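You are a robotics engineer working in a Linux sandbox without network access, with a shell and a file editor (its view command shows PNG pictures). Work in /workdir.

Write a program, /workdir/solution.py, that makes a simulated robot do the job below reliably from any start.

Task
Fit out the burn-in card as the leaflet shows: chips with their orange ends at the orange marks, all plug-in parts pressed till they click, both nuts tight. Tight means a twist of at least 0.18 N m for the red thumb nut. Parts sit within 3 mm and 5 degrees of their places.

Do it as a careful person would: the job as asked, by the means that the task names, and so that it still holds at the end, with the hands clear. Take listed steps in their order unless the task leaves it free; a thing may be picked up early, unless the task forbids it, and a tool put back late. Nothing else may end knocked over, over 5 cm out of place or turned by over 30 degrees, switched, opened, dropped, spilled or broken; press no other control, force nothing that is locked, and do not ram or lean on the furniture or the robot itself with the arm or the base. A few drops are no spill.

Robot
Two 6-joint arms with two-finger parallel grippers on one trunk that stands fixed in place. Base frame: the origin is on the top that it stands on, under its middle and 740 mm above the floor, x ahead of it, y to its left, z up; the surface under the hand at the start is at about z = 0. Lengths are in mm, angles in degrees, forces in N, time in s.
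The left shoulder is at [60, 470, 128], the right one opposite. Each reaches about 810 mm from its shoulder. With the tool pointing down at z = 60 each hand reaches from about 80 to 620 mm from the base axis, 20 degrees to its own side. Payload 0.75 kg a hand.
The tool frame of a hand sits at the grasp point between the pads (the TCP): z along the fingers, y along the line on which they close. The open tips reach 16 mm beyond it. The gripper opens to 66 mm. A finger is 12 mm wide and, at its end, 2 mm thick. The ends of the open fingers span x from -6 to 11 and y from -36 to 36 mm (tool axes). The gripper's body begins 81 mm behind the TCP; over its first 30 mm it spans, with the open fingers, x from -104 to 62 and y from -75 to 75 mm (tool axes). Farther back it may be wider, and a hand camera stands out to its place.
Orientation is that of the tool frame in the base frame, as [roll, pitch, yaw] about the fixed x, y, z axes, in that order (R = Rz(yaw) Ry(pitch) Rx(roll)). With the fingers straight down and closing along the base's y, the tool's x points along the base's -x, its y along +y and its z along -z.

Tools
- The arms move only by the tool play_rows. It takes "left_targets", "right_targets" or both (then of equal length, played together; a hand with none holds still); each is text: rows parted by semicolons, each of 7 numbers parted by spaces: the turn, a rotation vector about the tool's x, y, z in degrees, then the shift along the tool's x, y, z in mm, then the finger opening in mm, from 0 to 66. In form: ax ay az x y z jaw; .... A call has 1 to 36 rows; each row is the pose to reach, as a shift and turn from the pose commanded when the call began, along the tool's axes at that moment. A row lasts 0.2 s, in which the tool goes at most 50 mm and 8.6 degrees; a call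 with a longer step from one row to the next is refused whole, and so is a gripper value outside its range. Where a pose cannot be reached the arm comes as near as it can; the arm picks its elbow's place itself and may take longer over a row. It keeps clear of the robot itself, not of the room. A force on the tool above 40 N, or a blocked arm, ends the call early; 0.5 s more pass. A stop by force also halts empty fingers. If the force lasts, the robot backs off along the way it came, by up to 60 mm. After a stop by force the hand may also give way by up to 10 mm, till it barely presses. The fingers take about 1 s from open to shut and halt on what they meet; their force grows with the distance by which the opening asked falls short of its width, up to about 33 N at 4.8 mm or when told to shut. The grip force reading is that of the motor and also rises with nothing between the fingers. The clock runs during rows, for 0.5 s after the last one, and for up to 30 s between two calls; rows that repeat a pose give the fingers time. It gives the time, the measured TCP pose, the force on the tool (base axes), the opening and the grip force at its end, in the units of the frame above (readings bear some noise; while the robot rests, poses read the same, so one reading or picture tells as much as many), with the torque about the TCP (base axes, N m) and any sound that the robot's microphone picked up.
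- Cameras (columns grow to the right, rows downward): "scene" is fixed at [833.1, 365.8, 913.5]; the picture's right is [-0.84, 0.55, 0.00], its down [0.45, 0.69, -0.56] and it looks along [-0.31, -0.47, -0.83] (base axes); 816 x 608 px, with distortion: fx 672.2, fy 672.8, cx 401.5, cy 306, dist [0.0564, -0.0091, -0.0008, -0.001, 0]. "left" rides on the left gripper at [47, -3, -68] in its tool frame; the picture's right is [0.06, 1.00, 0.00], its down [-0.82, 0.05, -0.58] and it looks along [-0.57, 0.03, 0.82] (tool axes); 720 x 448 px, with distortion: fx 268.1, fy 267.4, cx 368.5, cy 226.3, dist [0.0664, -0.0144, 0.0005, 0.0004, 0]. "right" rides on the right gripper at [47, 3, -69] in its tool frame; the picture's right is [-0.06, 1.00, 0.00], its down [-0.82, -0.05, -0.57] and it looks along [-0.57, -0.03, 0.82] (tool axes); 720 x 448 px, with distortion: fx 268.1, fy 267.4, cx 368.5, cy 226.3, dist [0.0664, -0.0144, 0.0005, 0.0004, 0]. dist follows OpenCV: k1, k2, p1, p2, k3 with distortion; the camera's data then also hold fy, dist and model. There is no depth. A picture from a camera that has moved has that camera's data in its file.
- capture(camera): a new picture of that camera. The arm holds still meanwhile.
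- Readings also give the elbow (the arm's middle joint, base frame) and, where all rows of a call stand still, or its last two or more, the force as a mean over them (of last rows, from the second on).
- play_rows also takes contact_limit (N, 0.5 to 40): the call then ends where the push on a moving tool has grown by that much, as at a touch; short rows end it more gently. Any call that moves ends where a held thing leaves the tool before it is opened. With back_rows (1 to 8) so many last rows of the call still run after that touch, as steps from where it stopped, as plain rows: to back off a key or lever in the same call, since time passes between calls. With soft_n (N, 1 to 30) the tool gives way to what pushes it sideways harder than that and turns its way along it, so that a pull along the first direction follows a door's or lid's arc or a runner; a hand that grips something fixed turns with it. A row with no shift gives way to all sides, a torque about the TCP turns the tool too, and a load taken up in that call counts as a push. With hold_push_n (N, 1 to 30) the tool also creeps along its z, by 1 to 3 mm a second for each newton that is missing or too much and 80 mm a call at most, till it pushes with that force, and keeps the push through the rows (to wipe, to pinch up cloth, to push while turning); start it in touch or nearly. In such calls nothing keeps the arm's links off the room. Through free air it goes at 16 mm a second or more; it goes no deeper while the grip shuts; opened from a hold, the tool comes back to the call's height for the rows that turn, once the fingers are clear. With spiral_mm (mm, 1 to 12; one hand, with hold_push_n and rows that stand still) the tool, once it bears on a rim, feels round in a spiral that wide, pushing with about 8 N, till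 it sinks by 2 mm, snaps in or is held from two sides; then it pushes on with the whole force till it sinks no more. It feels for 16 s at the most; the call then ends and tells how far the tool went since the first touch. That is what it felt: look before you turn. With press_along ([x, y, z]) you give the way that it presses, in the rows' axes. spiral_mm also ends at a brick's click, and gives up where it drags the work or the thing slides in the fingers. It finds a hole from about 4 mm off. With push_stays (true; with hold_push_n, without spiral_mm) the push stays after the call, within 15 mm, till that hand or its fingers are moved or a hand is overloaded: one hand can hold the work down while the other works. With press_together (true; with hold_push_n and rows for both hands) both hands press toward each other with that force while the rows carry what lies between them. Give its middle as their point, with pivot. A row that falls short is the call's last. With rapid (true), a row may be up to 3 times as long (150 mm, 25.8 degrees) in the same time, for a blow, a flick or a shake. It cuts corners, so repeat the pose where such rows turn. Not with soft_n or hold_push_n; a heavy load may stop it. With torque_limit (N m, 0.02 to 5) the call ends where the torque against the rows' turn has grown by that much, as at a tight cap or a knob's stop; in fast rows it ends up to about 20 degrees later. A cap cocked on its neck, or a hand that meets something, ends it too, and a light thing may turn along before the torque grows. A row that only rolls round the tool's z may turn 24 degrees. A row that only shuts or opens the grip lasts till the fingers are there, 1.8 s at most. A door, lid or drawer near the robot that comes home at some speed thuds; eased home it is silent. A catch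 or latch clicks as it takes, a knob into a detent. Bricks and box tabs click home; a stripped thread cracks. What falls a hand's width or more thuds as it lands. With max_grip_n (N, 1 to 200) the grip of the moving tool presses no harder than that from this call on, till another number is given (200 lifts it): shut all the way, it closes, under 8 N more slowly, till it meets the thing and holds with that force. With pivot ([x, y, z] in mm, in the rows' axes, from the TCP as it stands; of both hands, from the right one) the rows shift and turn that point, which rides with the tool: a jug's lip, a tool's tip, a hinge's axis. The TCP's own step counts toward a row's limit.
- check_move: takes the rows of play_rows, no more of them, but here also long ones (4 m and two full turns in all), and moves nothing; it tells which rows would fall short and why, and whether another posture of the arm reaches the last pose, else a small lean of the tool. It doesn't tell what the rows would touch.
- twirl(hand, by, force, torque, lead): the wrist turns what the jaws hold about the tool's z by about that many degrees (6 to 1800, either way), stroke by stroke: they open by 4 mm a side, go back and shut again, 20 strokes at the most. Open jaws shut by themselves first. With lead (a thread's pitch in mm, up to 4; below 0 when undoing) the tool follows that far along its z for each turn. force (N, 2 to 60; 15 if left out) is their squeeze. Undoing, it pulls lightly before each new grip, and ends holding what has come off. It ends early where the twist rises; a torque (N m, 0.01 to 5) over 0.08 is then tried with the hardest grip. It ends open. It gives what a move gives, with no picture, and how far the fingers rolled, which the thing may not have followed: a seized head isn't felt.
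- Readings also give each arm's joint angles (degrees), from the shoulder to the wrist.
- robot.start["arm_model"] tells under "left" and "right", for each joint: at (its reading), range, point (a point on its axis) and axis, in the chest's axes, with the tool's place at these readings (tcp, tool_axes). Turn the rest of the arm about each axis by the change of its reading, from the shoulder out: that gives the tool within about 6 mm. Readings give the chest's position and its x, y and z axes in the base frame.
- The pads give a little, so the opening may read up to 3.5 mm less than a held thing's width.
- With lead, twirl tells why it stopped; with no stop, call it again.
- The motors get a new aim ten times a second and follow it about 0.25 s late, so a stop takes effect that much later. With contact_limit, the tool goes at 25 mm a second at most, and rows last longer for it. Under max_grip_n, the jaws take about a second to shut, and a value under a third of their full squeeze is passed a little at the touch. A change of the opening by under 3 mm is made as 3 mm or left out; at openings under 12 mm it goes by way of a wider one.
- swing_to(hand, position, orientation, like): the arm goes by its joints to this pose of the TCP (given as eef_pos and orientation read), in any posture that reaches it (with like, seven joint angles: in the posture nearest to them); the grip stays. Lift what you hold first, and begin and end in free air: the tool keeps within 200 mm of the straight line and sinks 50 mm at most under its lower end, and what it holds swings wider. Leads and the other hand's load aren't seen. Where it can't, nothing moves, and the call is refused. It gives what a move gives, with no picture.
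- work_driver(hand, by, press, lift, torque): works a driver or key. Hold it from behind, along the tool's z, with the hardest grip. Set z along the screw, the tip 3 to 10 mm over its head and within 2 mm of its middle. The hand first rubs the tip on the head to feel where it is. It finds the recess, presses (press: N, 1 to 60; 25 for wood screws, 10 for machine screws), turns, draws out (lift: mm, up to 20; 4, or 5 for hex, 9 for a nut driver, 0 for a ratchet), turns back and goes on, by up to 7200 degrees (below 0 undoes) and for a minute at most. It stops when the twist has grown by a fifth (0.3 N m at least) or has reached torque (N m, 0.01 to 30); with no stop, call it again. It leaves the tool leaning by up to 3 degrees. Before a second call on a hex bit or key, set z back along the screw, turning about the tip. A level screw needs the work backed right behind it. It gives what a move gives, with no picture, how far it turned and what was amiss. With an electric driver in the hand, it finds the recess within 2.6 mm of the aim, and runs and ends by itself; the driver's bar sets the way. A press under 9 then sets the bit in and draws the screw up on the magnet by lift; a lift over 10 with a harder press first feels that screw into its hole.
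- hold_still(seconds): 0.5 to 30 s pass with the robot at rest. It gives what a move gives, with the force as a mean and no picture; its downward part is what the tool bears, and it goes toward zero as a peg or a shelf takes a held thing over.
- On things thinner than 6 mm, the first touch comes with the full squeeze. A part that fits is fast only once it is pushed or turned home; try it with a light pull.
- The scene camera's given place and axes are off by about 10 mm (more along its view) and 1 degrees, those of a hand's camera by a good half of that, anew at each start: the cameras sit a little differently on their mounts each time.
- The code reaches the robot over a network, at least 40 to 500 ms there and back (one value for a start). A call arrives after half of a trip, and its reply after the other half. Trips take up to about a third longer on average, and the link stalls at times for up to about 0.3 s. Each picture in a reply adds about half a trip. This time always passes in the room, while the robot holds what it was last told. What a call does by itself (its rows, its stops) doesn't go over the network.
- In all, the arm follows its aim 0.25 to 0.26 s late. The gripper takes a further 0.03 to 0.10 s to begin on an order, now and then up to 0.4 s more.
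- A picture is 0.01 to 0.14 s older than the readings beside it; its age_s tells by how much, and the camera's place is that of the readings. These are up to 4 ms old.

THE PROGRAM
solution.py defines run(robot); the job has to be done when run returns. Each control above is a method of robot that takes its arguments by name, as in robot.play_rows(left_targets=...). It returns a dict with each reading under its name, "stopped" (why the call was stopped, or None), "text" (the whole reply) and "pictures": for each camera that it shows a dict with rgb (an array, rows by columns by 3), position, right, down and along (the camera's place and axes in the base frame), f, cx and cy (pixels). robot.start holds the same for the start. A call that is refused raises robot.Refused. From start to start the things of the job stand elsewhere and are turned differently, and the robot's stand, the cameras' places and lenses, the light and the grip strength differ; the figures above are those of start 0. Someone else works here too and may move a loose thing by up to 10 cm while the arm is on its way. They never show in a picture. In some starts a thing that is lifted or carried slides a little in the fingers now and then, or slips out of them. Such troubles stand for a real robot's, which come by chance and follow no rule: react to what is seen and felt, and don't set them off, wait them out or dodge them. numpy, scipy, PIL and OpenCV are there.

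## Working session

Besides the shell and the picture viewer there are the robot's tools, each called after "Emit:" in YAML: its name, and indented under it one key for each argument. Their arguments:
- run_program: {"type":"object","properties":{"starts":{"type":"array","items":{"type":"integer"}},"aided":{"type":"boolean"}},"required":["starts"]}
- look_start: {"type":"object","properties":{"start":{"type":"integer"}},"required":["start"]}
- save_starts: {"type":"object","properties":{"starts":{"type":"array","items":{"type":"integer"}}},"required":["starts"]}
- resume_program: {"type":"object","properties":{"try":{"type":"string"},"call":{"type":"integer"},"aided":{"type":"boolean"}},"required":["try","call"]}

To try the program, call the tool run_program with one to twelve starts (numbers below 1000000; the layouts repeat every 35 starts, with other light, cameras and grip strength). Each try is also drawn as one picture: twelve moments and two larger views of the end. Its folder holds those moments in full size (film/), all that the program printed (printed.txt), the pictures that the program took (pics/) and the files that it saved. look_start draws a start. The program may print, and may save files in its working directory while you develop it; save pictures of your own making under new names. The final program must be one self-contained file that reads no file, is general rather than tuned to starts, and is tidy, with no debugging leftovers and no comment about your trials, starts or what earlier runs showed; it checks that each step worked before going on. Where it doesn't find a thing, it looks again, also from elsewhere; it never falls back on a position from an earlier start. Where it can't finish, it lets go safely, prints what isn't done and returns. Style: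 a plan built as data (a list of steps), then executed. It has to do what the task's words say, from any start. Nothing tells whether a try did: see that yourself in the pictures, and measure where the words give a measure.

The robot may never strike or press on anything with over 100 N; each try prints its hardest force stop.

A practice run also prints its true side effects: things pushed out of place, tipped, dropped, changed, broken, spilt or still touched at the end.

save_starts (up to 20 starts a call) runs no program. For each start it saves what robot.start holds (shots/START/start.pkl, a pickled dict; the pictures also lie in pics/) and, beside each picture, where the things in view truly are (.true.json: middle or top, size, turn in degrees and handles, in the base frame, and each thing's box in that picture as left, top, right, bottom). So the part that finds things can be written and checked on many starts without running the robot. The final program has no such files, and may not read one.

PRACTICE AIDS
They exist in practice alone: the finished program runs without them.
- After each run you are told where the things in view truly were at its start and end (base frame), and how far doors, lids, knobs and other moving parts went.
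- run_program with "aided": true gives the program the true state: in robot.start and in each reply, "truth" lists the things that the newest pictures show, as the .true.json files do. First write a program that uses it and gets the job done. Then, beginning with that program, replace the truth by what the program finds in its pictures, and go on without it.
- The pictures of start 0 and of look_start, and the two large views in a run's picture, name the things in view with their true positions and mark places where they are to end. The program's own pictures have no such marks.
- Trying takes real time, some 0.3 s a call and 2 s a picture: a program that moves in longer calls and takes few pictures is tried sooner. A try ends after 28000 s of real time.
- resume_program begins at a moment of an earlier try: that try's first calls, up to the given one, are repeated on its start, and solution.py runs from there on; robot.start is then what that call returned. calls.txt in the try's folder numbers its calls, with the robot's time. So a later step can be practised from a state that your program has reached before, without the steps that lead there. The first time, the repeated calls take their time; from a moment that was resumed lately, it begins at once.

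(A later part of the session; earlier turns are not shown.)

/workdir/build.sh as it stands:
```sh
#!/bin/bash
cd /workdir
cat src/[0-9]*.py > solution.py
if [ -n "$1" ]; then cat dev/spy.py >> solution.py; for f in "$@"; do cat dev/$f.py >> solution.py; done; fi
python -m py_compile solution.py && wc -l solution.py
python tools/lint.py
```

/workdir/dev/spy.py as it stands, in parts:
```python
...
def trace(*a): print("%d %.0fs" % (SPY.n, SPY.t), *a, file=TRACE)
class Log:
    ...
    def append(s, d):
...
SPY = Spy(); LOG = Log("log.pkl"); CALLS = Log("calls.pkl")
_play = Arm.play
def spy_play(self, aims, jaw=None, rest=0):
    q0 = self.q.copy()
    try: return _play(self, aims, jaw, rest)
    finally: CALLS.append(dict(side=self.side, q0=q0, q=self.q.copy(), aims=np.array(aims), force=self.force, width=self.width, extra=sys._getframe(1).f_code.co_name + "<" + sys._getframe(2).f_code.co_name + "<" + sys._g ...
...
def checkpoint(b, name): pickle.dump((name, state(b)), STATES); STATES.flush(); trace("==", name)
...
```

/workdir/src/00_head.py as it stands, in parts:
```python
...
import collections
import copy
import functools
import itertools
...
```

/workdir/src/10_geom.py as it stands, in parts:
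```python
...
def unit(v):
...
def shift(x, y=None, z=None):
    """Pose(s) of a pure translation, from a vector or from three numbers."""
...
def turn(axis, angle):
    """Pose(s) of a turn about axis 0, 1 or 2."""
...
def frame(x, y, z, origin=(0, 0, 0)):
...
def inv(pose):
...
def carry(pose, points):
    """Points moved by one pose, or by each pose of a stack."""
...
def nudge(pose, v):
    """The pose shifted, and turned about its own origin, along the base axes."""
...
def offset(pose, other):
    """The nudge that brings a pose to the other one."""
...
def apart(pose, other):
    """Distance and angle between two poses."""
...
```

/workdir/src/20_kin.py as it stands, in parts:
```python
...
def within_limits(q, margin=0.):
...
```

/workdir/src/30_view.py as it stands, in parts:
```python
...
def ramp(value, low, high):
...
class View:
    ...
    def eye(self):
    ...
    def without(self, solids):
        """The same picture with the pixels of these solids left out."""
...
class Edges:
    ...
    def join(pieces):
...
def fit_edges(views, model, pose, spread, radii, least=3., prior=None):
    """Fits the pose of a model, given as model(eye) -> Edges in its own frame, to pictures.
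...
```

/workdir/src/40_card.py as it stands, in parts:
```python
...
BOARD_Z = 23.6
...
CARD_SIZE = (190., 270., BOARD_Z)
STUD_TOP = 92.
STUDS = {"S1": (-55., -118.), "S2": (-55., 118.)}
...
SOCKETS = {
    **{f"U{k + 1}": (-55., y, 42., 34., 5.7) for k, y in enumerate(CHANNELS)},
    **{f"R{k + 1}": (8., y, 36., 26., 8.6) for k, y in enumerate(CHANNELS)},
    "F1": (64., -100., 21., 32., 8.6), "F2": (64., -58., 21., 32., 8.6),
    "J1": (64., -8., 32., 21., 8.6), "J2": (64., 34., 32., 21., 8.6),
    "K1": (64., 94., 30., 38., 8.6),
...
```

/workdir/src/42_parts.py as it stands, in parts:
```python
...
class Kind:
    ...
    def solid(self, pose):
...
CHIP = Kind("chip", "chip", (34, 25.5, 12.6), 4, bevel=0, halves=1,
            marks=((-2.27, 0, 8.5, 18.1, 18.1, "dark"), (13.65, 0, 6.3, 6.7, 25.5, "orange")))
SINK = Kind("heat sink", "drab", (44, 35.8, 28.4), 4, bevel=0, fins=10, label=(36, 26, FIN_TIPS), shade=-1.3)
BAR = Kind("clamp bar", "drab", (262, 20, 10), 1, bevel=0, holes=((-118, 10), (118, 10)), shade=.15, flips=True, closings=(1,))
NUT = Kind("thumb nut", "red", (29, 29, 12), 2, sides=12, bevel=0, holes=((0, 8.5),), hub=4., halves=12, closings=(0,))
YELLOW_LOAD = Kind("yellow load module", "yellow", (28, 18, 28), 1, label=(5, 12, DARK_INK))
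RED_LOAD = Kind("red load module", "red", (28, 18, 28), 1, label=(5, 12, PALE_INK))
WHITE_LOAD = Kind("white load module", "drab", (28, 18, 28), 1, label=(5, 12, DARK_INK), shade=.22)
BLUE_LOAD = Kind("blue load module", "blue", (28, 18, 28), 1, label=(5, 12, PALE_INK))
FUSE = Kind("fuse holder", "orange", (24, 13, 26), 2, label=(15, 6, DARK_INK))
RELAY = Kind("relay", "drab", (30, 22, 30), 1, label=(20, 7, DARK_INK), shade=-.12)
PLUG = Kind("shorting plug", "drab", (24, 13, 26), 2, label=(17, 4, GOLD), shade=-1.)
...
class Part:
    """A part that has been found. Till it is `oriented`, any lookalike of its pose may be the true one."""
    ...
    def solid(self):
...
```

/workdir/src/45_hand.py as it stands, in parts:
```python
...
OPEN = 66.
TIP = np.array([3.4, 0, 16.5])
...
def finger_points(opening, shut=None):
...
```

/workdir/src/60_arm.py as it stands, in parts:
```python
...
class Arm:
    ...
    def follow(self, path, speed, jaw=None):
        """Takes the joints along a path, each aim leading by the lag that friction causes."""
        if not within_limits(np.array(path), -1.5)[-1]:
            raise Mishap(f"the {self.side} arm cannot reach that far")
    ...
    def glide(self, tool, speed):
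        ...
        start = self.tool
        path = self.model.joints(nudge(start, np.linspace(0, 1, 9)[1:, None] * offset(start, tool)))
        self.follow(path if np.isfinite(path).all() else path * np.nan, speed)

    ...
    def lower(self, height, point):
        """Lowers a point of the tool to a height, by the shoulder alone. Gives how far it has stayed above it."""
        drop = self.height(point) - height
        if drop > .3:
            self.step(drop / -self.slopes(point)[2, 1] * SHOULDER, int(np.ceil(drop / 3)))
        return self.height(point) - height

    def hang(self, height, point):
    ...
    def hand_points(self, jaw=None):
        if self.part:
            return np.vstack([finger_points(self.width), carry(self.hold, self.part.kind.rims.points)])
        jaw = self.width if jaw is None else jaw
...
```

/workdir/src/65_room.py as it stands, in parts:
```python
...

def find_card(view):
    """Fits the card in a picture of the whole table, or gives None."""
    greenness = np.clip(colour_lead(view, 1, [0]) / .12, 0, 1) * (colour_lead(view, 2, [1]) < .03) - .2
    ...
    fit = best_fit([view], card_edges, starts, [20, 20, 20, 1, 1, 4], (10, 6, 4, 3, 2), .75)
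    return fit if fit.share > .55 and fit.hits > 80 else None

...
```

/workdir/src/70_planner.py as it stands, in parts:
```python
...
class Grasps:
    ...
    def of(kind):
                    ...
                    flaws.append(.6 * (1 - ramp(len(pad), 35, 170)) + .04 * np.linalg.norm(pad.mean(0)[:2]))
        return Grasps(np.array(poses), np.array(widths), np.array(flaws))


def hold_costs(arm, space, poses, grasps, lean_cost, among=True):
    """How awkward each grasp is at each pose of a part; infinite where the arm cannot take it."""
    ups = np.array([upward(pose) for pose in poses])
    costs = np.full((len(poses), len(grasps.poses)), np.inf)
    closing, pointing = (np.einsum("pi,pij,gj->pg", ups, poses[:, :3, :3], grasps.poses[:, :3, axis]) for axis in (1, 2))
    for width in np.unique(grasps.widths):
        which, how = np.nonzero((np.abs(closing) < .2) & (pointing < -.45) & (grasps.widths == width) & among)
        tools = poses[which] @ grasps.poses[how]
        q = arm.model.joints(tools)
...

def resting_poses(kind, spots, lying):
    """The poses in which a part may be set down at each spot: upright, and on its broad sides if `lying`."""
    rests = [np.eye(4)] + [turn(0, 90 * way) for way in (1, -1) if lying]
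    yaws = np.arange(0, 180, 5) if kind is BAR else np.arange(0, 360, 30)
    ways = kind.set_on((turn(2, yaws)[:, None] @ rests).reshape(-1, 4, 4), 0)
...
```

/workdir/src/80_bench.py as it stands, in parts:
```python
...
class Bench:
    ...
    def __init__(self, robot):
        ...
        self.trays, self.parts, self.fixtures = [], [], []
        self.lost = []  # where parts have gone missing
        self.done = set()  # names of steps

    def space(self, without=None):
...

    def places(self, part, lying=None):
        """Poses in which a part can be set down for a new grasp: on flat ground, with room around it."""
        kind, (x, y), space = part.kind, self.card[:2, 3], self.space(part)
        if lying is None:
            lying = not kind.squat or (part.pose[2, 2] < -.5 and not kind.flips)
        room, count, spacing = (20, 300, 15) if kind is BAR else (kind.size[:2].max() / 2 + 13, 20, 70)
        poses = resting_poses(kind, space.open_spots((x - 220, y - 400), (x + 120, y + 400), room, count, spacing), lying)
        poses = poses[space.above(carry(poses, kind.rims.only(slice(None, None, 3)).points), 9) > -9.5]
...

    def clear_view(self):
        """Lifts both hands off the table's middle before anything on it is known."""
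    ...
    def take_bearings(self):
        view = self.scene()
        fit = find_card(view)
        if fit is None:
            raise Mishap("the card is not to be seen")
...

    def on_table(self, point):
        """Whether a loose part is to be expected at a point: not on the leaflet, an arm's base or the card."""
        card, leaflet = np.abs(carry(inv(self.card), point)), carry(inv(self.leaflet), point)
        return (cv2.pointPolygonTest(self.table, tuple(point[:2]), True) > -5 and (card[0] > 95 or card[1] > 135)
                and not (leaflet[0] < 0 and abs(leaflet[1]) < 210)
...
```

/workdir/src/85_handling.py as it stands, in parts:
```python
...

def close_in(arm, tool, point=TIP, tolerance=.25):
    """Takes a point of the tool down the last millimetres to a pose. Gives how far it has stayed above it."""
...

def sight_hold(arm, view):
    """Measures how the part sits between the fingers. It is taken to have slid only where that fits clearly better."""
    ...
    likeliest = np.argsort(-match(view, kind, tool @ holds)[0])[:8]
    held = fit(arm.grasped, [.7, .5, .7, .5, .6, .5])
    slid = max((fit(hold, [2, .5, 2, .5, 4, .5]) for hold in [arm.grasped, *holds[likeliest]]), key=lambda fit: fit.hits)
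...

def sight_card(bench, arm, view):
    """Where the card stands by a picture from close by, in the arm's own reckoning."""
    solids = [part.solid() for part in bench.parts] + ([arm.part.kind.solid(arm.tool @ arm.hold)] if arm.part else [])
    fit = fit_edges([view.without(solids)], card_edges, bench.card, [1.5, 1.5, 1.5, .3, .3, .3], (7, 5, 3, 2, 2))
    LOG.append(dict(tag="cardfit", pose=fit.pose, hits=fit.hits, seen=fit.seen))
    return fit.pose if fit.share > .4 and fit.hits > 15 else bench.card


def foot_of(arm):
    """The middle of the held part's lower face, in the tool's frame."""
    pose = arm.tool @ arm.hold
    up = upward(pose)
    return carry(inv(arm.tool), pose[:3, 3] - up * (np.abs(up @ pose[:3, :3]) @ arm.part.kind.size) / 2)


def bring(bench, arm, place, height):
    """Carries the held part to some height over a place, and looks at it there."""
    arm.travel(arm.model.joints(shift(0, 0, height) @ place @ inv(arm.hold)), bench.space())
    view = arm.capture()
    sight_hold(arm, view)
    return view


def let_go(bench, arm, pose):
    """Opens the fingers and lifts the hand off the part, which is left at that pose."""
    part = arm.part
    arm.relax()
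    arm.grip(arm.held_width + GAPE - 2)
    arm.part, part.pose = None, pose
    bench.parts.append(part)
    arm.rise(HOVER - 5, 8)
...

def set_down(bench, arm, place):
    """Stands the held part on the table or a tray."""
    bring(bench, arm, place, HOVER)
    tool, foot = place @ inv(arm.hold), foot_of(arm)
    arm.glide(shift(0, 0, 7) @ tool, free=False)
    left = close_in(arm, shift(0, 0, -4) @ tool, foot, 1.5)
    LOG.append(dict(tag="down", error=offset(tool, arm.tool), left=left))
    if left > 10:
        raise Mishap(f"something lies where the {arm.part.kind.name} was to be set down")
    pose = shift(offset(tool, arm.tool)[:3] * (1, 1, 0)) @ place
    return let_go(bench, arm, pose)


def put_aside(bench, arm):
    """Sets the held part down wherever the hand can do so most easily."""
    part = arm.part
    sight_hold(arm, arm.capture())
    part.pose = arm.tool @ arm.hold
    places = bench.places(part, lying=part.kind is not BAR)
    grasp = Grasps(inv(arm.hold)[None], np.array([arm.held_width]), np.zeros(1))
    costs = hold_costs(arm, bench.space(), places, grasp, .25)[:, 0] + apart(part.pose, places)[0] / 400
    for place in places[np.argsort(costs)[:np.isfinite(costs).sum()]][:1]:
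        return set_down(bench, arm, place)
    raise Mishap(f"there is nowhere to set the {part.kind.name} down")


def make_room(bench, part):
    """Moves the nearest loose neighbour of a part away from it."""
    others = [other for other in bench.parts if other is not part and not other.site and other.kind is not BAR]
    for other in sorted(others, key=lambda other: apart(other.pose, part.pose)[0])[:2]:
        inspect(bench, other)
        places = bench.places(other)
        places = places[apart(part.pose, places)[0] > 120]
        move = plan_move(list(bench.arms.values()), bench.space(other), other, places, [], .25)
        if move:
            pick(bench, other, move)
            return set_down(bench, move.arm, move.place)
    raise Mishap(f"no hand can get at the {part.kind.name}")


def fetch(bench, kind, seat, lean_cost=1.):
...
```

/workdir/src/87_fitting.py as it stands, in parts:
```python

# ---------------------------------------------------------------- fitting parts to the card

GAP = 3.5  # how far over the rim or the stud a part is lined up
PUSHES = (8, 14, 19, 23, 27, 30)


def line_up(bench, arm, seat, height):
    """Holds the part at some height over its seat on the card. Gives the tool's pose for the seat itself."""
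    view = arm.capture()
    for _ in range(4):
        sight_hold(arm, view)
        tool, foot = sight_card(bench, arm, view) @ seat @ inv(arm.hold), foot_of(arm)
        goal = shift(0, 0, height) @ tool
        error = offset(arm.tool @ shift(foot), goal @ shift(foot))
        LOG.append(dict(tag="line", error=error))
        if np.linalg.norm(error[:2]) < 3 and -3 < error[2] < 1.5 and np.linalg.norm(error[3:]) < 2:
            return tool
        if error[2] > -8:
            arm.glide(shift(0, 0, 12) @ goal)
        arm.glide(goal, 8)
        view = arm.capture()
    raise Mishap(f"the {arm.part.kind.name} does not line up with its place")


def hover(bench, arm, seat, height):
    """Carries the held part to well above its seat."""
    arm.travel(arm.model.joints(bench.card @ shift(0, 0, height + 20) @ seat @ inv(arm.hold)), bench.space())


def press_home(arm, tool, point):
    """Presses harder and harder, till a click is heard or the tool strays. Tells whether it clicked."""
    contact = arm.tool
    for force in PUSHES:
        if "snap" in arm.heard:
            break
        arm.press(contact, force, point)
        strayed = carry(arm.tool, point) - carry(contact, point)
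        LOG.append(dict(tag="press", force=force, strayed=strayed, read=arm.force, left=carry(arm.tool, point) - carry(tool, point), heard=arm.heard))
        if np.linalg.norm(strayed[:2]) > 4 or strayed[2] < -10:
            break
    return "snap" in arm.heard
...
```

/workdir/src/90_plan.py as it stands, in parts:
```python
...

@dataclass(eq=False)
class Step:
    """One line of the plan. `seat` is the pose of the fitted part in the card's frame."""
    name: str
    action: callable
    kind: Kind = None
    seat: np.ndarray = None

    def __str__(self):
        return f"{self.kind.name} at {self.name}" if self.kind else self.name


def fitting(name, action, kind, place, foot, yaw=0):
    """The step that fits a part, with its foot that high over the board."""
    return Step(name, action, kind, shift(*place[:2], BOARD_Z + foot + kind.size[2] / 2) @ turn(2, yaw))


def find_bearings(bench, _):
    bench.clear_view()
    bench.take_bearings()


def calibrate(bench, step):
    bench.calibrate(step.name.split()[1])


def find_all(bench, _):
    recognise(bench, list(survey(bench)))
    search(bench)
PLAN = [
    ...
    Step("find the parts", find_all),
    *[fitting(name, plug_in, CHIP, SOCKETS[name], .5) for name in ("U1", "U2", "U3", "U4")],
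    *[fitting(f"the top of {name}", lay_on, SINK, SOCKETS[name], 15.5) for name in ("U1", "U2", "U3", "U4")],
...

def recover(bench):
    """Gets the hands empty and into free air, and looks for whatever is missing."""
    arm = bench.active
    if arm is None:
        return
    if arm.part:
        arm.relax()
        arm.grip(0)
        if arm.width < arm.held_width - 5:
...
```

```bash
cd /workdir/tools && python - <<'EOF'
from ed import *
sub('60_arm.py',
('''        if not within_limits(np.array(path), -1.5)[-1]:''','''        if not (np.isfinite(path).all() and within_limits(path[-1], -1.5)):'''),
('''        path = self.model.joints(nudge(start, np.linspace(0, 1, 9)[1:, None] * offset(start, tool)))
        self.follow(path if np.isfinite(path).all() else path * np.nan, speed)''','''        self.follow(self.model.joints(nudge(start, np.linspace(0, 1, 9)[1:, None] * offset(start, tool))), speed)'''),
('''        """Lowers a point of the tool to a height, by the shoulder alone. Gives how far it has stayed above it."""
        drop = self.height(point) - height
        if drop > .3:
            self.step(drop / -self.slopes(point)[2, 1] * SHOULDER, int(np.ceil(drop / 3)))
        return self.height(point) - height
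''','''        """Lowers a point of the tool by the shoulder alone, to a height or till it is held up. Gives how far it stays above."""
        drop = self.height(point) - height
        for stage in np.linspace(height + drop, height, int(np.ceil(max(drop - .3, 0) / 8)) + 1)[1:]:
            self.step((stage - self.height(point)) / self.slopes(point)[2, 1] * SHOULDER, 3)
            if self.height(point) > stage + 2:
                break
        return self.height(point) - height
'''),
('carry(self.hold, self.part.kind.rims.points)])','carry(self.hold, self.part.kind.rims.points), self.part.kind.solid(self.hold)])'),
)
sub('70_planner.py',
('''        return Grasps(np.array(poses), np.array(widths), np.array(flaws))

''','''        return Grasps(np.array(poses), np.array(widths), np.array(flaws))

    @staticmethod
    def pokes(kind):
        """Poses of the shut fingertips on a part's top, with their lower corner at its middle."""
        yaw, lean = (v.ravel() for v in np.meshgrid(np.arange(0, 360, 15), np.arange(-45, 46, 5)))
        corner = TIP - 4 * np.sign(lean)[:, None] * X
        poses = shift(0, 0, kind.solid(np.eye(4))[:, 2].max()) @ turn(2, yaw) @ turn(1, 180 + lean) @ shift(-corner)
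        return Grasps(poses, 0 * yaw, .1 * np.abs(np.sin(np.radians(yaw))))

'''))
sub('80_bench.py',
('''        self.lost = []  # where parts have gone missing
''','''        self.lost = []  # where parts have gone missing
        self.card_lost = False
'''),
('''    def places(self, part, lying=None):
        """Poses in which a part can be set down for a new grasp: on flat ground, with room around it."""
        kind, (x, y), space = part.kind, self.card[:2, 3], self.space(part)
        if lying is None:
            lying = not kind.squat or (part.pose[2, 2] < -.5 and not kind.flips)
''','''    def places(self, part, anyhow=False):
        """Poses in which a part can be set down for a new grasp: on flat ground, with room around it."""
        kind, (x, y), space = part.kind, self.card[:2, 3], self.space(part)
        rests = [np.eye(4)]
        if kind is not BAR and (anyhow or not kind.squat or part.pose[2, 2] < -.5):
            rests += [turn(axis, angle) for axis in range(1 + anyhow) for angle in (90, -90)]
'''),
('room, count, spacing), lying)','room, count, spacing), rests)'),
('''    def clear_view(self):''','''    def move_card(self, pose):
        """Notes that the card stands elsewhere now, with all that is on it."""
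        for part in self.parts:
            if self.on_card(part.pose[:3, 3]):
                part.pose = level(pose) @ inv(self.card) @ part.pose
        self.card = level(pose)

    def find_card_again(self):
        self.use(None)
        fit = find_card(self.scene(), .4)
        if fit is None:
            raise Mishap("the card is not to be seen")
        self.move_card(fit.pose)
        self.card_lost = False

    def clear_view(self):'''),
('fit = find_card(view)\n','fit = find_card(view, .55)\n'),
('''    def on_table(self, point):''','''    def on_card(self, point):
        return (np.abs(carry(inv(self.card), point)) < np.array(CARD_SIZE) / 2)[:2].all()

    def on_table(self, point):'''),
('''        card, leaflet = np.abs(carry(inv(self.card), point)), carry(inv(self.leaflet), point)
        return (cv2.pointPolygonTest(self.table, tuple(point[:2]), True) > -5 and (card[0] > 95 or card[1] > 135)''',
'''        leaflet = carry(inv(self.leaflet), point)
        return (cv2.pointPolygonTest(self.table, tuple(point[:2]), True) > -5 and not self.on_card(point)'''),
)
sub('65_room.py',('def find_card(view):\n    """Fits the card in a picture of the whole table, or gives None."""','def find_card(view, share):\n    """Fits the card in a picture of the whole table. Gives None unless that share of its edges is found."""'),('fit.share > .55 and fit.hits > 80','fit.share > share and fit.hits > 80'))
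sub('70_planner.py',('''def resting_poses(kind, spots, lying):
    """The poses in which a part may be set down at each spot: upright, and on its broad sides if `lying`."""
    rests = [np.eye(4)] + [turn(0, 90 * way) for way in (1, -1) if lying]
''','''def resting_poses(kind, spots, rests):
    """The poses in which a part may be set down at each spot, given the ways in which it is to lie."""
'''))
between('85_handling.py','def close_in(','def sight_hold','''def descend(arm, tool, up, depth):
    """Takes the fingertips down along `up` to a pose, in stages that are short enough for the shoulder's arc.

    Gives how far they have stayed above it.
    """
    stray = depth * np.linalg.norm(unit(arm.slopes(TIP)[:3, 1]) + up)
    for height in np.linspace(depth, 0, int(stray / 2.4) + 2)[1:]:
        goal = shift(height * up) @ tool
        arm.trim(goal, TIP, .6)
        if arm.lower(carry(goal, TIP)[2], TIP) > 2.5:
            break
    return arm.height(TIP) - carry(tool, TIP)[2]


def pick(bench, part, move):
    """Takes a part, aiming by a last look at it."""
    arm, up = bench.use(move.arm.side), upward(part.pose)
    arm.travel(arm.model.joints(shift(HOVER * up) @ part.pose @ move.grasp), bench.space(), OPEN)
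    seen = sight_part(bench, part, arm.capture())
    tool = seen @ move.grasp
    depth = part.kind.solid(seen)[:, 2].max() - carry(tool, finger_points(0))[:, 2].min()
    arm.approach(tool, TIP, depth + 4, move.width + GAPE)
    left = descend(arm, tool, up, depth)
    LOG.append(dict(tag="note", what="pick", error=offset(tool @ shift(TIP), arm.tool @ shift(TIP)), depth=depth))
    if left > 2.5:
        part.oriented = False
        raise Mishap(f"the fingers met something beside the {part.kind.name}")
    arm.grip(0)
    if not -5 < arm.width - move.width < 2.5:
        arm.grip(max(arm.width, move.width) + GAPE)
        part.oriented = False
        raise Mishap(f"the fingers did not close on the {part.kind.name} as they should")
    arm.part, arm.held_width, arm.clicked = part, move.width, False
    arm.grasped = arm.hold = centred(inv(arm.tool) @ seen, move.grasp)
    bench.parts.remove(part)
    if part.kind is BAR and 12 < seen[2, 3] < 30 and not bench.fixtures:
        bench.fixtures.append(BAR.solid(shift(0, 0, -BAR.size[2]) @ seen))  # its supports
    arm.glide(shift(HOVER * up) @ tool, 12)


''')
sub('85_handling.py',('[.7, .5, .7, .5, .6, .5]','[1.5, .5, 1.5, .5, 1, .5]'))
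between('85_handling.py','def sight_card(','def let_go','''def sight_card(bench, arm, view):
    """Where the card stands by a picture from close by, in the arm's own reckoning."""
    solids = [part.solid() for part in bench.parts] + ([arm.part.kind.solid(arm.tool @ arm.hold)] if arm.part else [])
    views = [view.without(solids)]
    fit = fit_edges(views, card_edges, bench.card, [1.5, 1.5, 1.5, .3, .3, .4], (7, 5, 3, 2, 2))
    if fit.share < .55:
        starts = [bench.card @ shift(x, y, 0) @ turn(2, yaw / 3) for x, y, yaw in steps_around(7, (2, 2, 1))]
        fit = best_fit(views, card_edges, starts, [6, 6, 1.5, .3, .3, 2], (10, 7, 5, 3, 2, 2), .65)
    LOG.append(dict(tag="cardfit", pose=fit.pose, hits=fit.hits, seen=fit.seen))
    if fit.share < .5 or fit.hits < 12:
        bench.card_lost = True
        raise Mishap("the card is not where it was")
    if (np.array(apart(level(fit.pose), bench.card)) > (3.5, 1)).any():
        bench.move_card(fit.pose)
    return fit.pose


def foot_of(arm):
    """The middle of the held part's lower face, in the tool's frame."""
    pose = arm.tool @ arm.hold
    up = upward(pose)
    return carry(inv(arm.tool), pose[:3, 3] + up * ((arm.part.kind.solid(pose) - pose[:3, 3]) @ up).min())


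def bring(bench, arm, place, height):
    """Carries the held part to some height over a place."""
    arm.travel(arm.model.joints(shift(0, 0, height) @ place @ inv(arm.hold)), bench.space())


''')
between('85_handling.py','def set_down(',None,'''def set_down(bench, arm, place):
    """Stands the held part on the table or a tray."""
    bring(bench, arm, place, HOVER)
    sight_hold(arm, arm.capture())
    tool, foot = place @ inv(arm.hold), foot_of(arm)
    arm.approach(tool, foot, 6)
    arm.trim(tool, foot, 1.2)
    left = arm.lower(carry(tool, foot)[2] - 5, foot) - 5
    LOG.append(dict(tag="down", error=offset(tool, arm.tool), left=left))
    if left > 6:
        raise Mishap(f"something lies where the {arm.part.kind.name} was to be set down")
    return let_go(bench, arm, shift(offset(tool, arm.tool)[:3] * (1, 1, 0)) @ place)


def put_aside(bench, arm):
    """Sets the held part down wherever the hand can do so most easily."""
    part, space = arm.part, bench.space()
    sight_hold(arm, arm.capture())
    part.pose = arm.tool @ arm.hold
    places = bench.places(part, anyhow=True)
    grasp = Grasps(inv(arm.hold)[None], np.array([arm.held_width]), np.zeros(1))
    for lift in (0, 4, 10):
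        costs = hold_costs(arm, space, shift(0, 0, lift) @ places, grasp, .25)[:, 0]
        costs += apart(part.pose, places)[0] / 400 + (places[:, 2, 2] < .5) * (.3 + part.kind.squat)
        if np.isfinite(costs).any():
            return set_down(bench, arm, places[costs.argmin()])
    raise Mishap(f"there is nowhere to set the {part.kind.name} down")


def clear_away(bench, part, pose):
    """Moves a loose part well away from a pose. Tells whether a hand could."""
    inspect(bench, part)
    places = bench.places(part, anyhow=True)
    move = plan_move(list(bench.arms.values()), bench.space(part), part, places[apart(pose, places)[0] > 120], [], .25)
    if move:
        pick(bench, part, move)
        set_down(bench, move.arm, move.place)
    return bool(move)


def loose_parts(bench, pose):
    """The parts that are not fitted yet, nearest to a pose first."""
    return sorted((part for part in bench.parts if not part.site), key=lambda part: apart(part.pose, pose)[0])


def fetch(bench, kind, seat):
    """Brings a loose part into a hand in a grasp that suits a seat. Gives the arm, and the seat as that grasp turns it."""
    for part in loose_parts(bench, bench.card @ seat)[::-1]:
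        if part.kind is not kind and bench.on_card(part.pose[:3, 3]):
            clear_away(bench, part, bench.card)
    loose = [part for part in loose_parts(bench, bench.card @ seat) if part.kind is kind]
    if not loose:
        raise Mishap(f"the {kind.name} is not to be found")
    loose = [part for part in loose if bench.on_card(part.pose[:3, 3])] or loose
    for part in loose:
        for _ in range(6):
            inspect(bench, part)
            goals = bench.card @ seat @ kind.equals
            move = plan_move(list(bench.arms.values()), bench.space(part), part, goals, bench.places(part), 1.)
            LOG.append(dict(tag="move", kind=kind.name, pose=part.pose, move=move and (move.arm.side, move.grasp, move.width, move.place, move.final, move.cost)))
            if move is None:
                break
            pick(bench, part, move)
            if move.final:
                return move.arm, inv(bench.card) @ move.place
            set_down(bench, move.arm, move.place)
    neighbours = [part for part in loose_parts(bench, loose[0].pose)[1:3] if part.kind is not BAR]
    any(clear_away(bench, part, loose[0].pose) for part in neighbours)
    raise Mishap(f"no hand can get at the {kind.name}")
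''')
open('/workdir/src/87_fitting.py','w').write('''

# ---------------------------------------------------------------- fitting parts to the card

GAP = 3.5  # how far over a rim or a stud a part is lined up
HOPS = ((0, 0), (0, 0), (1, 0), (-1, 0), (0, .9), (0, -.9), (1, .9), (-1, -.9), (1, -.9), (-1, .9), (2, 0), (-2, 0))
HELD_PUSHES, BARE_PUSHES = (14, 18, 21, 24), (12, 17, 21, 25, 28, 31, 34, 38)


def line_up(bench, arm, seat, rim):
    """Holds the part just over a rim that lies that high above its seat. Gives the tool's pose for the seat itself."""
    for _ in range(4):
        view, before = arm.capture(), arm.tool
        sight_hold(arm, view)
        tool = sight_card(bench, arm, view) @ seat @ inv(arm.hold)
        arm.approach(shift(0, 0, rim) @ tool, foot_of(arm), GAP)
        if apart(before, arm.tool)[0] < 4:
            return tool
    raise Mishap(f"the {arm.part.kind.name} does not line up with its place")


def proud(arm, place):
    """How far the held part's highest corner is from being down at a place."""
    return (arm.part.kind.solid(arm.tool @ arm.hold) - arm.part.kind.solid(place))[:, 2].max()


def entries(bench, arm, seat, rim, push=0):
    """Lowers the held part past a rim, feeling for the way in. Yields its place whenever it seems to have entered."""
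    bring(bench, arm, bench.card @ seat, rim + 22)
    for along, across in HOPS:
        tool, foot = line_up(bench, arm, seat, rim), foot_of(arm)
        place, floor, sideways = tool @ arm.hold, carry(tool, foot)[2], unit(tool[:3, 1] * (1, 1, 0))
        tool = shift(across * sideways + along * np.cross(sideways, Z) + rim * Z) @ tool
        arm.trim(tool, foot, turning=min(2, arm.part.kind.size[0] / 57))
        LOG.append(dict(tag="line", hop=(along, across), error=offset(tool @ shift(foot), arm.tool @ shift(foot))))
        arm.lower(floor + rim - (4 if push else 6), foot)
        touch, aim = arm.height(foot) - floor, arm.aim
        LOG.append(dict(tag="touch", below=rim - touch, error=offset(tool @ shift(foot), arm.tool @ shift(foot))))
        if push:
            arm.press(arm.tool, push, foot)
        sight_hold(arm, arm.capture())
        LOG.append(dict(tag="touch", below=rim - arm.height(foot) + floor, corner=rim - proud(arm, place), error=offset(tool @ shift(foot), arm.tool @ shift(foot)), clicked=arm.clicked))
        if arm.clicked or proud(arm, place) < rim - (.7 if push else 2.5):
            yield place
        arm.ease(aim, rest=0)
        arm.hang(floor + rim + GAP, foot)


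def press_home(arm, point, pushes):
    """Presses harder and harder, till a click is heard, the tool strays, or the force nears that of a stop."""
    contact = arm.tool
    for force in pushes:
        if arm.clicked or np.linalg.norm(arm.force) > 35:
            break
        arm.press(contact, force, point)
        strayed = carry(arm.tool, point) - carry(contact, point)
        LOG.append(dict(tag="press", force=force, strayed=strayed, read=arm.force, clicked=arm.clicked))
        if np.linalg.norm(strayed[:2]) > 1.8 or strayed[2] < -8:
            break


def sight_seat(bench, arm, part, seat):
    """Measures a part on the card. Gives how it is nudged off its seat, or None where the picture does not show it."""
    view = arm.capture()
    card = sight_card(bench, arm, view)
    part.pose = card @ inv(bench.card) @ part.pose
    seen = measure(bench, part, view, (1.5, 1.5, .7, .5, .5, 2))
    part.pose = bench.card @ inv(card) @ (part.pose if seen is None else seen)
    LOG.append(dict(tag="off", error=None if seen is None else offset(card @ seat, seen)))
    return None if seen is None else offset(card @ seat, seen)


def tamp(bench, part):
    """Presses a part that stands in its socket with the shut fingertips. Tells whether it clicked."""
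    pokes, arms = Grasps.pokes(part.kind), list(bench.arms.values())
    costs = np.array([hold_costs(arm, bench.space(part), part.pose[None], pokes, 2.)[0] for arm in arms])
    which, how = np.unravel_index(costs.argmin(), costs.shape)
    arm, poke = bench.use(arms[which].side), inv(bench.card) @ part.pose @ pokes.poses[how]
    arm.travel(arm.model.joints(shift(0, 0, HOVER) @ bench.card @ poke), bench.space(), OPEN)
    tool, arm.clicked = sight_card(bench, arm, arm.capture()) @ poke, False
    arm.grip(0)
    arm.approach(tool, TIP, 6)
    arm.trim(tool, TIP, .5)
    left = arm.lower(carry(tool, TIP)[2] - 5, TIP) - 5
    LOG.append(dict(tag="note", what="tamp", left=left, lean=np.degrees(np.arccos(-tool[2, 2]))))
    if -3.5 < left < 4:
        with contextlib.suppress(Mishap):  # a stop by force does no harm here
            press_home(arm, TIP, BARE_PUSHES)
    arm.relax()
    arm.rise(HOVER, 8)
    return arm.clicked


def plug_in(bench, step):
    """Sets a part into its socket and presses it till it clicks."""
    arm, seat = fetch(bench, step.kind, step.seat)
    for place in entries(bench, arm, seat, step.rim, 10):
        with contextlib.suppress(Mishap):
            press_home(arm, foot_of(arm), HELD_PUSHES)
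        left = proud(arm, place)
        LOG.append(dict(tag="note", what="pressed", left=left, clicked=arm.clicked))
        if arm.clicked or left < step.rim - 2:
            part = let_go(bench, arm, shift(0, 0, 0 if arm.clicked else left) @ bench.card @ seat)
            if not (arm.clicked or tamp(bench, part)):
                part.oriented = False
                break
            part.pose, part.site = bench.card @ seat, step.name
            return
    raise Mishap(f"the {step.kind.name} does not click into {step.name}")


def lay_on(bench, step):
    """Lowers a part over what is to keep it in place, lets go, and sees that it sits right."""
    arm, seat = fetch(bench, step.kind, step.seat)
    for place in entries(bench, arm, seat, step.rim):
        foot = foot_of(arm)
        arm.lower(carry(place @ inv(arm.hold), foot)[2] - 3, foot)
        LOG.append(dict(tag="note", what="laid", left=proud(arm, place), error=offset(place, arm.tool @ arm.hold)))
        if offset(place, arm.tool @ arm.hold)[2] < 2.5:
            part = let_go(bench, arm, bench.card @ seat)
            off = sight_seat(bench, arm, part, seat)
            if off is None or np.linalg.norm(off[:3]) > 2.6 or np.linalg.norm(off[3:5 + (step.kind is not NUT)]) > 4:
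                part.oriented = False
                raise Mishap(f"the {step.kind.name} does not sit right")
            part.site = step.name
            return
    raise Mishap(f"the {step.kind.name} does not go down at {step.name}")
''')
open('/workdir/src/88_nuts.py','w').write('''

# ---------------------------------------------------------------- turning the nuts

ROLL = np.eye(6)[5]
STROKE = (-160., 160.)
PITCH = 1.25
NUT_GRASP = TIP * Z - 5 * Z  # the point of the tool that goes to the middle of a nut


def stand_over(bench, nut):
    """Sets open fingers around a nut on its stud, as upright as an arm can, with the wrist's roll on the stud's axis."""
    lean, azimuth = (v.ravel() for v in np.meshgrid(np.arange(0, 31, 2), np.arange(0, 360, 20)))
    stances = turn(2, azimuth) @ turn(1, 180 + lean) @ shift(-NUT_GRASP)
    centre, space, options = carry(inv(bench.card), nut.pose[:3, 3]), bench.space(nut), []
    for arm in bench.arms.values():
        q = arm.model.joints(shift(nut.pose[:3, 3]) @ stances) * (1 - ROLL)
        for k in np.nonzero(within_limits(q, 4))[0]:
            options.append((lean[k] + 8 * ramp(q[k, 2], 50, 20) + 8 * ramp(q[k, 4], 30, 8), arm, stances[k], q[k]))
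    for _, arm, stance, q in sorted(options, key=lambda option: option[0]):
        frames = arm.model.frames(q + np.arange(0, 360, 30)[:, None] * ROLL)
        if (space.clearance(frames, finger_points(NUT.size[0] + GAPE)[:1], 0) > -2).all():
            break
    else:
        raise Mishap("no hand can stand over the nut")
    arm, q = bench.use(arm.side), q + STROKE[0] * ROLL
    stance = shift(-nut.pose[:3, 3]) @ arm.model.tool(q)
    arm.travel(q - 5 * SHOULDER, bench.space(), OPEN)
    tool = shift(carry(sight_card(bench, arm, arm.capture()), centre)) @ stance
    LOG.append(dict(tag="note", what="stance", side=arm.side, q=q, lean=np.degrees(np.arccos(-tool[2, 2]))))
    arm.approach(tool, TIP, 18, NUT.size[0] + GAPE)
    if descend(arm, tool, Z, 14) > 3:
        raise Mishap("the fingers met something beside the nut")
    return arm


def wind(arm, angle):
    """Rolls the wrist's aim to an angle. Gives the twist that is left in the joint, in N m."""
    arm.play([np.where(ROLL, angle, arm.aim)], rest=1)
    return np.radians(arm.aim - arm.q - arm.lag(arm.q, True))[5] * arm.STIFFNESS[5]


def run_down(bench, step):
    """Turns a nut with a grip so light that it slips once the nut has met the bar."""
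    nut = next(part for part in bench.parts if part.site == step.after)
    arm = stand_over(bench, nut)
    checkpoint(bench, "over " + step.name)
    floor = carry(bench.card, step.seat[:3, 3])[2]
    for stroke in range(12):
        arm.grip(0, 7)
        width = arm.width
        arm.lower(max(arm.height(NUT_GRASP) - PITCH, floor), NUT_GRASP)
        twists = [wind(arm, angle) for angle in np.linspace(*STROKE, 5)[1:]]
        trace("stroke", stroke, np.round(twists, 3).tolist(), "w %.1f %.1f" % (width, arm.width), offset(nut.pose, arm.tool @ shift(NUT_GRASP))[:3], [t["centre"] for t in SPY.truth or [] if "nut" in t["name"]])
        arm.grip(NUT.size[0] + GAPE - 2)
        wind(arm, STROKE[0])
        arm.capture()
        if min(twists[-2:]) > .06:
            break
    checkpoint(bench, "down " + step.name)
    arm.grip(0)
    for _ in range(25):
        before = arm.q[5]
        twist_left = wind(arm, arm.q[5] + 3)
        trace("tighten %.2f %.3f" % (arm.q[5] - before, twist_left))
        if twist_left > .3:
            break
    arm.relax()
    arm.grip(NUT.size[0] + GAPE - 2)
    arm.rise(HOVER, 8)
    nut.pose = bench.card @ step.seat
    sight_seat(bench, arm, nut, step.seat)
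''')
sub('00_head.py',('import copy\n','import contextlib\nimport copy\n'))
between('90_plan.py','@dataclass(eq=False)\nclass Step','def find_bearings','''@dataclass(eq=False)
class Step:
    """One line of the plan."""
    name: str
    action: callable
    kind: Kind = None
    seat: np.ndarray = None  # the pose of the fitted part in the card's frame
    rim: float = 0.  # how high over its seat the part meets what keeps it in place
    after: str = None  # the step whose work this one finishes

    def __str__(self):
        return f"{self.kind.name} at {self.name}" if self.kind else self.name


def seat_of(kind, place, foot, yaw=0):
    return shift(*place[:2], BOARD_Z + foot - kind.foot) @ turn(2, yaw)


def plugging(name, kind, foot=1.4, yaw=0):
    return Step(name, plug_in, kind, seat_of(kind, SOCKETS[name], foot, yaw), SOCKETS[name][4] - foot)


def laying(name, kind, place, foot, rim, yaw=0):
    """The heights of the part's foot and of the rim count from the board."""
    return Step(name, lay_on, kind, seat_of(kind, place, foot, yaw), rim - foot)


''')
between('90_plan.py','    *[fitting(name, plug_in, CHIP','def recover','''    *[plugging(name, CHIP, foot=.7) for name in ("U1", "U2", "U3", "U4")],
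    *[laying(f"the top of {name}", SINK, SOCKETS[name], 10.4, 15.5) for name in ("U1", "U2", "U3", "U4")],
    laying("the studs", BAR, np.mean(list(STUDS.values()), 0), 38.4, STUD_TOP - BOARD_Z, yaw=90),
    *[step for name, place in STUDS.items() for step in (
        laying(name, NUT, place, 55.4, STUD_TOP - BOARD_Z),
        Step(f"run the nut at {name} down", run_down, seat=seat_of(NUT, place, 48.4), after=name))],
    plugging("R1", YELLOW_LOAD),
    plugging("R2", RED_LOAD),
    plugging("R3", WHITE_LOAD),
    plugging("R4", BLUE_LOAD),
    plugging("F1", FUSE, yaw=90),
    plugging("F2", FUSE, yaw=90),
    plugging("K1", RELAY, yaw=90),
    plugging("J1", PLUG),
    plugging("J2", PLUG),
]


''')
sub('90_plan.py',('''    if arm.part:
        put_aside(bench, arm)
''','''    if bench.card_lost:
        bench.find_card_again()
    if arm.part:
        put_aside(bench, bench.use(arm.side))
'''),('''    arm = bench.active
    if arm is None:
        return
    if arm.part:
        arm.relax()''','''    arm = max(bench.arms.values(), key=lambda arm: (bool(arm.part), arm is bench.active))
    if bench.card is None or bench.leaflet is None:
        return
    if arm.part:
        arm.relax()'''))
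sub('dev/spy.py',('def spy_play(self, aims, jaw=None, rest=0):','def spy_play(self, aims, jaw=None, rest=0, **o):'),('_play(self, aims, jaw, rest)','_play(self, aims, jaw, rest, **o)'))
EOF
cd .. && rm -f resume.txt && ./build.sh full && cat tools/plan0.py | head -50; grep -n "truth" dev/spy.py | head -3
```

```text
2342 solution.py
undefined {} attrs {'ravel': 664}
unused []
from det import *
for run in sys.argv[1:]:
    b,L,n=bench(run); V=[b.unobstructed(logview(d)) for d in L if d['tag']=='survey']
    f=f'/tmp/parts_{run}.pkl'
    if not os.path.exists(f): pickle.dump([(p.kind.name,p.pose) for p in find_parts(V,{k:k.count for k in KINDS if k is not BAR},b.ground,b.on_table)],open(f,'wb'))
    K={k.name:k for k in KINDS}; b.parts=[Part(K[n_],p) for n_,p in pickle.load(open(f,'rb'))]
    tr=L[0]['truth']; c=tr[0]['centre']; W=b.card@shift(-c[0],-c[1],0)
    for a in b.arms.values(): a.model.values[12:14]=W[:2,3]
    t=[t for t in tr if t['name']=='clamp bar'][0]; b.parts.append(Part(BAR,W@shift(t['centre'])@turn(2,t['yaw'])))
    for p in b.parts:
        if upward(p.pose)[2]>.99 and p.kind is not BAR: p.pose=p.kind.set_on(p.pose,b.ground(p.pose[:3,3],p.kind)[0][1])
        if p.kind in (SINK,) and p.pose[2,2]<0: p.pose=p.pose@turn(0,180)
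    print(run,c)
    for s in PLAN[4:]:
        if os.environ.get("ONLY") and s.kind.name[:5] not in os.environ["ONLY"]:
            for p in [p for p in b.parts if p.kind is s.kind and not p.site][:1]: p.pose=b.card@s.seat; p.site=s.name
            continue
        kind,name,g=s.kind,s.name,s.seat
        c=[p for p in b.parts if p.kind is kind and not p.site]
        if not c: continue
        p=c[0]; out=[]; t=time.time()
        for k in range(5):
            sp=b.space(p); m=plan_move(list(b.arms.values()),sp,p,b.card@shift(0,0,2+16.5*(kind is NUT))@g@kind.equals,b.places(p),15 if kind is NUT else 1.)
            if m is None: out.append('NONE'); break
            ln=lambda T:np.degrees(np.arccos(np.clip(-T[2,2],-1,1)))
            out.append('%s w%d v%.0f %.0f>%.0f c%.1f %s'%(m.arm.side[0],m.width,carry(m.grasp,TIP)[2],ln(p.pose@m.grasp),ln(m.place@m.grasp),m.cost,'' if m.final else m.place[:3,3].round()))
            p.pose=m.place
            if m.final: break
        p.pose=b.card@g; p.site=name
        print('  %-6s %-3s %.1fs'%(kind.name[:6],name[-2:],time.time()-t),' | '.join(out))
19:    n = t = 0; truth = None
21:        s.r = robot; s.start = robot.start; s.Refused = robot.Refused; s.truth = robot.start.get("truth")
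26:            s.truth = r.get("truth", s.truth); s.t = r.get("time", s.t)
```

```bash
cd /workdir/tools && ls /tmp/room*.pkl | wc -l; cat plan1.py | head -40; python - <<'EOF'
from lib import *
print(type(pickle.load(open('/tmp/room0.pkl','rb'))), [type(x) for x in pickle.load(open('/tmp/room0.pkl','rb'))])
for t in truth(3): print(t)
EOF
```

```text
35
import sys
rn,kn=sys.argv[1:3]
exec(open('plan0.py').read().replace('sys.argv[1:]',"[rn]").split("    for s in PLAN")[0])
kind=[k for k in KINDS if k.name.startswith(kn)][0]
for s in PLAN[4:]:
    if s.kind is kind: break
    for p in [p for p in b.parts if p.kind is s.kind and not p.site][:1]: p.pose=b.card@s.seat; p.site=s.name
p=[p for p in b.parts if p.kind is kind][0]; print(p.pose[:3,3], 'leaflet',b.leaflet[:3,3], heading(b.leaflet[:3,0]))
P=b.places(p); G=Grasps.of(kind); sp=b.space(p); print(len(P),len(G.poses))
C=np.array([hold_costs(a,sp,P,G,.25).min(1) for a in b.arms.values()])
h=sp.heights(0,True); im=cv2.applyColorMap(np.clip(np.sqrt(h.astype(float))*6,0,255).astype(np.uint8),cv2.COLORMAP_VIRIDIS)[:,:,::-1].copy()
for k in range(len(P)):
    c=(P[k,:2,3]-Space.ORIGIN).astype(int); same=np.all(P[:,:2,3]==P[k,:2,3],1); l,r=C[:,same].min(1)
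    cv2.circle(im,tuple(c),5,(255*int(np.isfinite(l)),255*int(np.isfinite(r)),0),-1)
    if kind is not BAR: cv2.putText(im,'%.1f %.1f'%(l,r),tuple(c+(-25,18)),0,.4,(255,255,255))
save(sys.argv[3],im[300:1500,300:1000])
<class 'tuple'> [<class 'numpy.ndarray'>, <class 'numpy.ndarray'>, <class 'list'>, <class 'numpy.ndarray'>]
{'name': 'burn-in card', 'centre': [475.0, -170.0, 46.0], 'size': [270.0, 190.0, 92.0], 'yaw': 90.0, 'tilt': 0, 'foot_top_z': [0.0, 92.0], 'box': [354, 137, 561, 254]}
{'name': 'heat sink', 'centre': [469.0, -577.0, 22.0], 'size': [36.0, 44.0, 28.0], 'yaw': 111.0, 'tilt': 0, 'foot_top_z': [8.0, 36.0], 'box': [156, 186, 196, 207]}
{'name': 'heat sink', 'centre': [613.0, -548.0, 22.0], 'size': [36.0, 44.0, 28.0], 'yaw': 29.0, 'tilt': 0, 'foot_top_z': [8.0, 36.0]}
{'name': 'heat sink', 'centre': [449.0, -447.0, 22.0], 'size': [36.0, 44.0, 28.0], 'yaw': -101.0, 'tilt': 0, 'foot_top_z': [8.0, 36.0], 'box': [250, 174, 260, 180]}
{'name': 'heat sink', 'centre': [472.0, -373.0, 22.0], 'size': [36.0, 44.0, 28.0], 'yaw': 144.0, 'tilt': 0, 'foot_top_z': [8.0, 36.0], 'box': [295, 186, 333, 226]}
{'name': 'clamp bar', 'centre': [380.0, 140.0, 21.0], 'size': [262.0, 20.0, 10.0], 'yaw': 90.0, 'tilt': 0, 'foot_top_z': [16.0, 26.0], 'box': [590, 125, 745, 149]}
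{'name': 'chip carrier', 'centre': [528.0, -575.0, 16.0], 'size': [26.0, 34.0, 15.0], 'yaw': -20.0, 'tilt': 0, 'foot_top_z': [8.0, 23.0]}
{'name': 'chip carrier', 'centre': [556.0, -492.0, 16.0], 'size': [26.0, 34.0, 15.0], 'yaw': 34.0, 'tilt': 0, 'foot_top_z': [8.0, 23.0]}
{'name': 'chip carrier', 'centre': [617.0, -439.0, 16.0], 'size': [26.0, 34.0, 15.0], 'yaw': 113.0, 'tilt': 0, 'foot_top_z': [8.0, 23.0], 'box': [279, 261, 303, 281]}
{'name': 'chip carrier', 'centre': [494.0, -503.0, 16.0], 'size': [26.0, 34.0, 15.0], 'yaw': -131.0, 'tilt': 0, 'foot_top_z': [8.0, 23.0]}
{'name': 'yellow load module', 'centre': [367.0, -494.0, 17.0], 'size': [18.0, 28.0, 28.0], 'yaw': -13.0, 'tilt': 90, 'foot_top_z': [8.0, 26.0], 'box': [197, 124, 232, 150]}
{'name': 'red load module', 'centre': [368.0, -442.0, 17.0], 'size': [18.0, 28.0, 28.0], 'yaw': -145.0, 'tilt': 90, 'foot_top_z': [8.0, 26.0], 'box': [236, 122, 270, 155]}
{'name': 'white load module', 'centre': [252.0, -462.0, 9.0], 'size': [18.0, 28.0, 28.0], 'yaw': 58.0, 'tilt': 90, 'foot_top_z': [0.0, 18.0], 'box': [189, 7, 229, 52]}
{'name': 'blue load module', 'centre': [410.0, -505.0, 22.0], 'size': [18.0, 28.0, 28.0], 'yaw': 90.0, 'tilt': 0, 'foot_top_z': [8.0, 36.0], 'box': [201, 156, 230, 183]}
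{'name': 'orange fuse holder', 'centre': [537.0, 228.0, 15.0], 'size': [24.0, 13.0, 26.0], 'yaw': 139.0, 'tilt': 90, 'foot_top_z': [8.0, 21.0]}
{'name': 'orange fuse holder', 'centre': [497.0, 103.0, 15.0], 'size': [24.0, 13.0, 26.0], 'yaw': -65.0, 'tilt': 90, 'foot_top_z': [8.0, 21.0]}
```

```bash
cd /workdir/tools && cat > goals.py <<'EOF'
from lib import *
class Fake:
    def __init__(s,i): s.start=shot(i)
def offline(i):
    b=Bench(Fake(i)); card,leaf,trays,table=pickle.load(open(f'/tmp/room{i}.pkl','rb'))
    c=truth(i)[0]['centre']; W=shift(c[0],c[1],0)@inv(card)
    b.card,b.leaflet,b.trays=W@card,W@leaf,[(W@p,s) for p,s in trays]; b.table=table
    return b
if __name__=='__main__':
  seen=set()
  for i in range(35):
    b=offline(i); k=tuple(b.card[:2,3].round())
    if k in seen: continue
    seen.add(k); out=[]
    for s in PLAN[4:]:
        if s.kind is None: continue
        G=Grasps.of(s.kind); goals=b.card@s.seat@s.kind.equals; r=[]
        for a in b.arms.values():
            C=hold_costs(a,b.space(),goals,G,1.); p,g=np.unravel_index(C.argmin(),C.shape); T=goals[p]@G.poses[g]
            r.append('-' if not np.isfinite(C.min()) else '%.0f/%.1f'%(np.degrees(np.arccos(min(1,-T[2,2]))),C.min()))
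        out.append(s.name[-2:]+' '+','.join(r)); b.parts.append(Part(s.kind,goals[0],True,s.name))
    print(i,k,'leaf',b.leaflet[:2,3].round(),' | '.join(out))
EOF
python goals.py
```

```text
0 (np.float64(475.0), np.float64(-170.0)) leaf [ 274. -125.] U1 -,0/0.3 | U2 -,0/0.3 | U3 -,0/0.3 | U4 60/2.6,0/0.3 | U1 -,0/0.1 | U2 -,0/0.1 | U3 45/1.4,0/0.1 | U4 30/0.8,0/0.1 | ds 45/2.2,0/0.2 | S1 -,5/0.3 | S2 25/0.6,10/0.3 | R1 -,0/0.1 | R2 -,0/0.1 | R3 -,0/0.1 | R4 -,0/0.1 | F1 -,0/0.1 | F2 -,0/0.1 | K1 -,15/0.4 | J1 -,0/0.1 | J2 -,15/0.2
1 (np.float64(475.0), np.float64(-70.0)) leaf [ 302. -125.] U1 -,0/0.3 | U2 -,0/0.3 | U3 15/0.8,15/0.5 | U4 15/0.5,- | U1 45/1.6,0/0.1 | U2 30/1.1,0/0.1 | U3 30/0.6,15/0.2 | U4 15/0.2,30/0.6 | ds 30/0.8,15/0.5 | S1 50/2.2,5/0.3 | S2 10/0.3,35/0.9 | R1 -,0/0.1 | R2 45/1.9,15/0.2 | R3 30/1.1,30/0.5 | R4 -,45/1.4 | F1 -,0/0.1 | F2 -,15/0.2 | K1 30/0.9,60/2.3 | J1 -,30/0.5 | J2 45/1.8,30/0.8
2 (np.float64(425.0), np.float64(-20.0)) leaf [271.  37.] U1 -,0/0.3 | U2 15/0.5,0/0.3 | U3 0/0.3,0/0.4 | U4 0/0.3,15/0.5 | U1 30/0.6,0/0.1 | U2 15/0.2,0/0.1 | U3 0/0.1,15/0.2 | U4 0/0.1,15/0.2 | ds 15/0.5,0/0.3 | S1 40/1.1,5/0.3 | S2 5/0.3,30/0.7 | R1 30/1.2,0/0.1 | R2 30/0.5,0/0.1 | R3 15/0.2,15/0.2 | R4 0/0.1,30/0.5 | F1 60/2.5,0/0.1 | F2 45/1.2,15/0.2 | K1 15/0.2,45/1.5 | J1 30/0.7,15/0.5 | J2 30/0.5,30/0.6
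6 (np.float64(475.0), np.float64(-120.0)) leaf [306. -80.] U1 -,0/0.3 | U2 -,0/0.3 | U3 -,0/0.3 | U4 15/0.8,0/0.3 | U1 -,0/0.1 | U2 45/1.6,0/0.1 | U3 30/0.8,0/0.1 | U4 30/0.6,0/0.1 | ds 45/1.3,0/0.2 | S1 -,5/0.3 | S2 15/0.4,15/0.4 | R1 -,0/0.1 | R2 -,0/0.1 | R3 -,0/0.1 | R4 -,15/0.2 | F1 -,0/0.1 | F2 -,0/0.1 | K1 45/1.4,30/0.8 | J1 -,15/0.2 | J2 -,15/0.3
22 (np.float64(425.0), np.float64(-70.0)) leaf [262. -71.] U1 -,0/0.3 | U2 -,0/0.3 | U3 15/0.5,0/0.3 | U4 0/0.3,0/0.4 | U1 45/1.4,0/0.1 | U2 30/0.7,0/0.1 | U3 15/0.2,0/0.1 | U4 0/0.1,15/0.2 | ds 30/0.8,0/0.2 | S1 45/1.7,5/0.3 | S2 5/0.3,20/0.5 | R1 -,0/0.1 | R2 30/1.2,0/0.1 | R3 30/0.6,0/0.1 | R4 15/0.3,15/0.2 | F1 -,0/0.1 | F2 60/2.6,0/0.1 | K1 15/0.5,30/0.7 | J1 45/1.3,15/0.2 | J2 30/0.9,15/0.3
```

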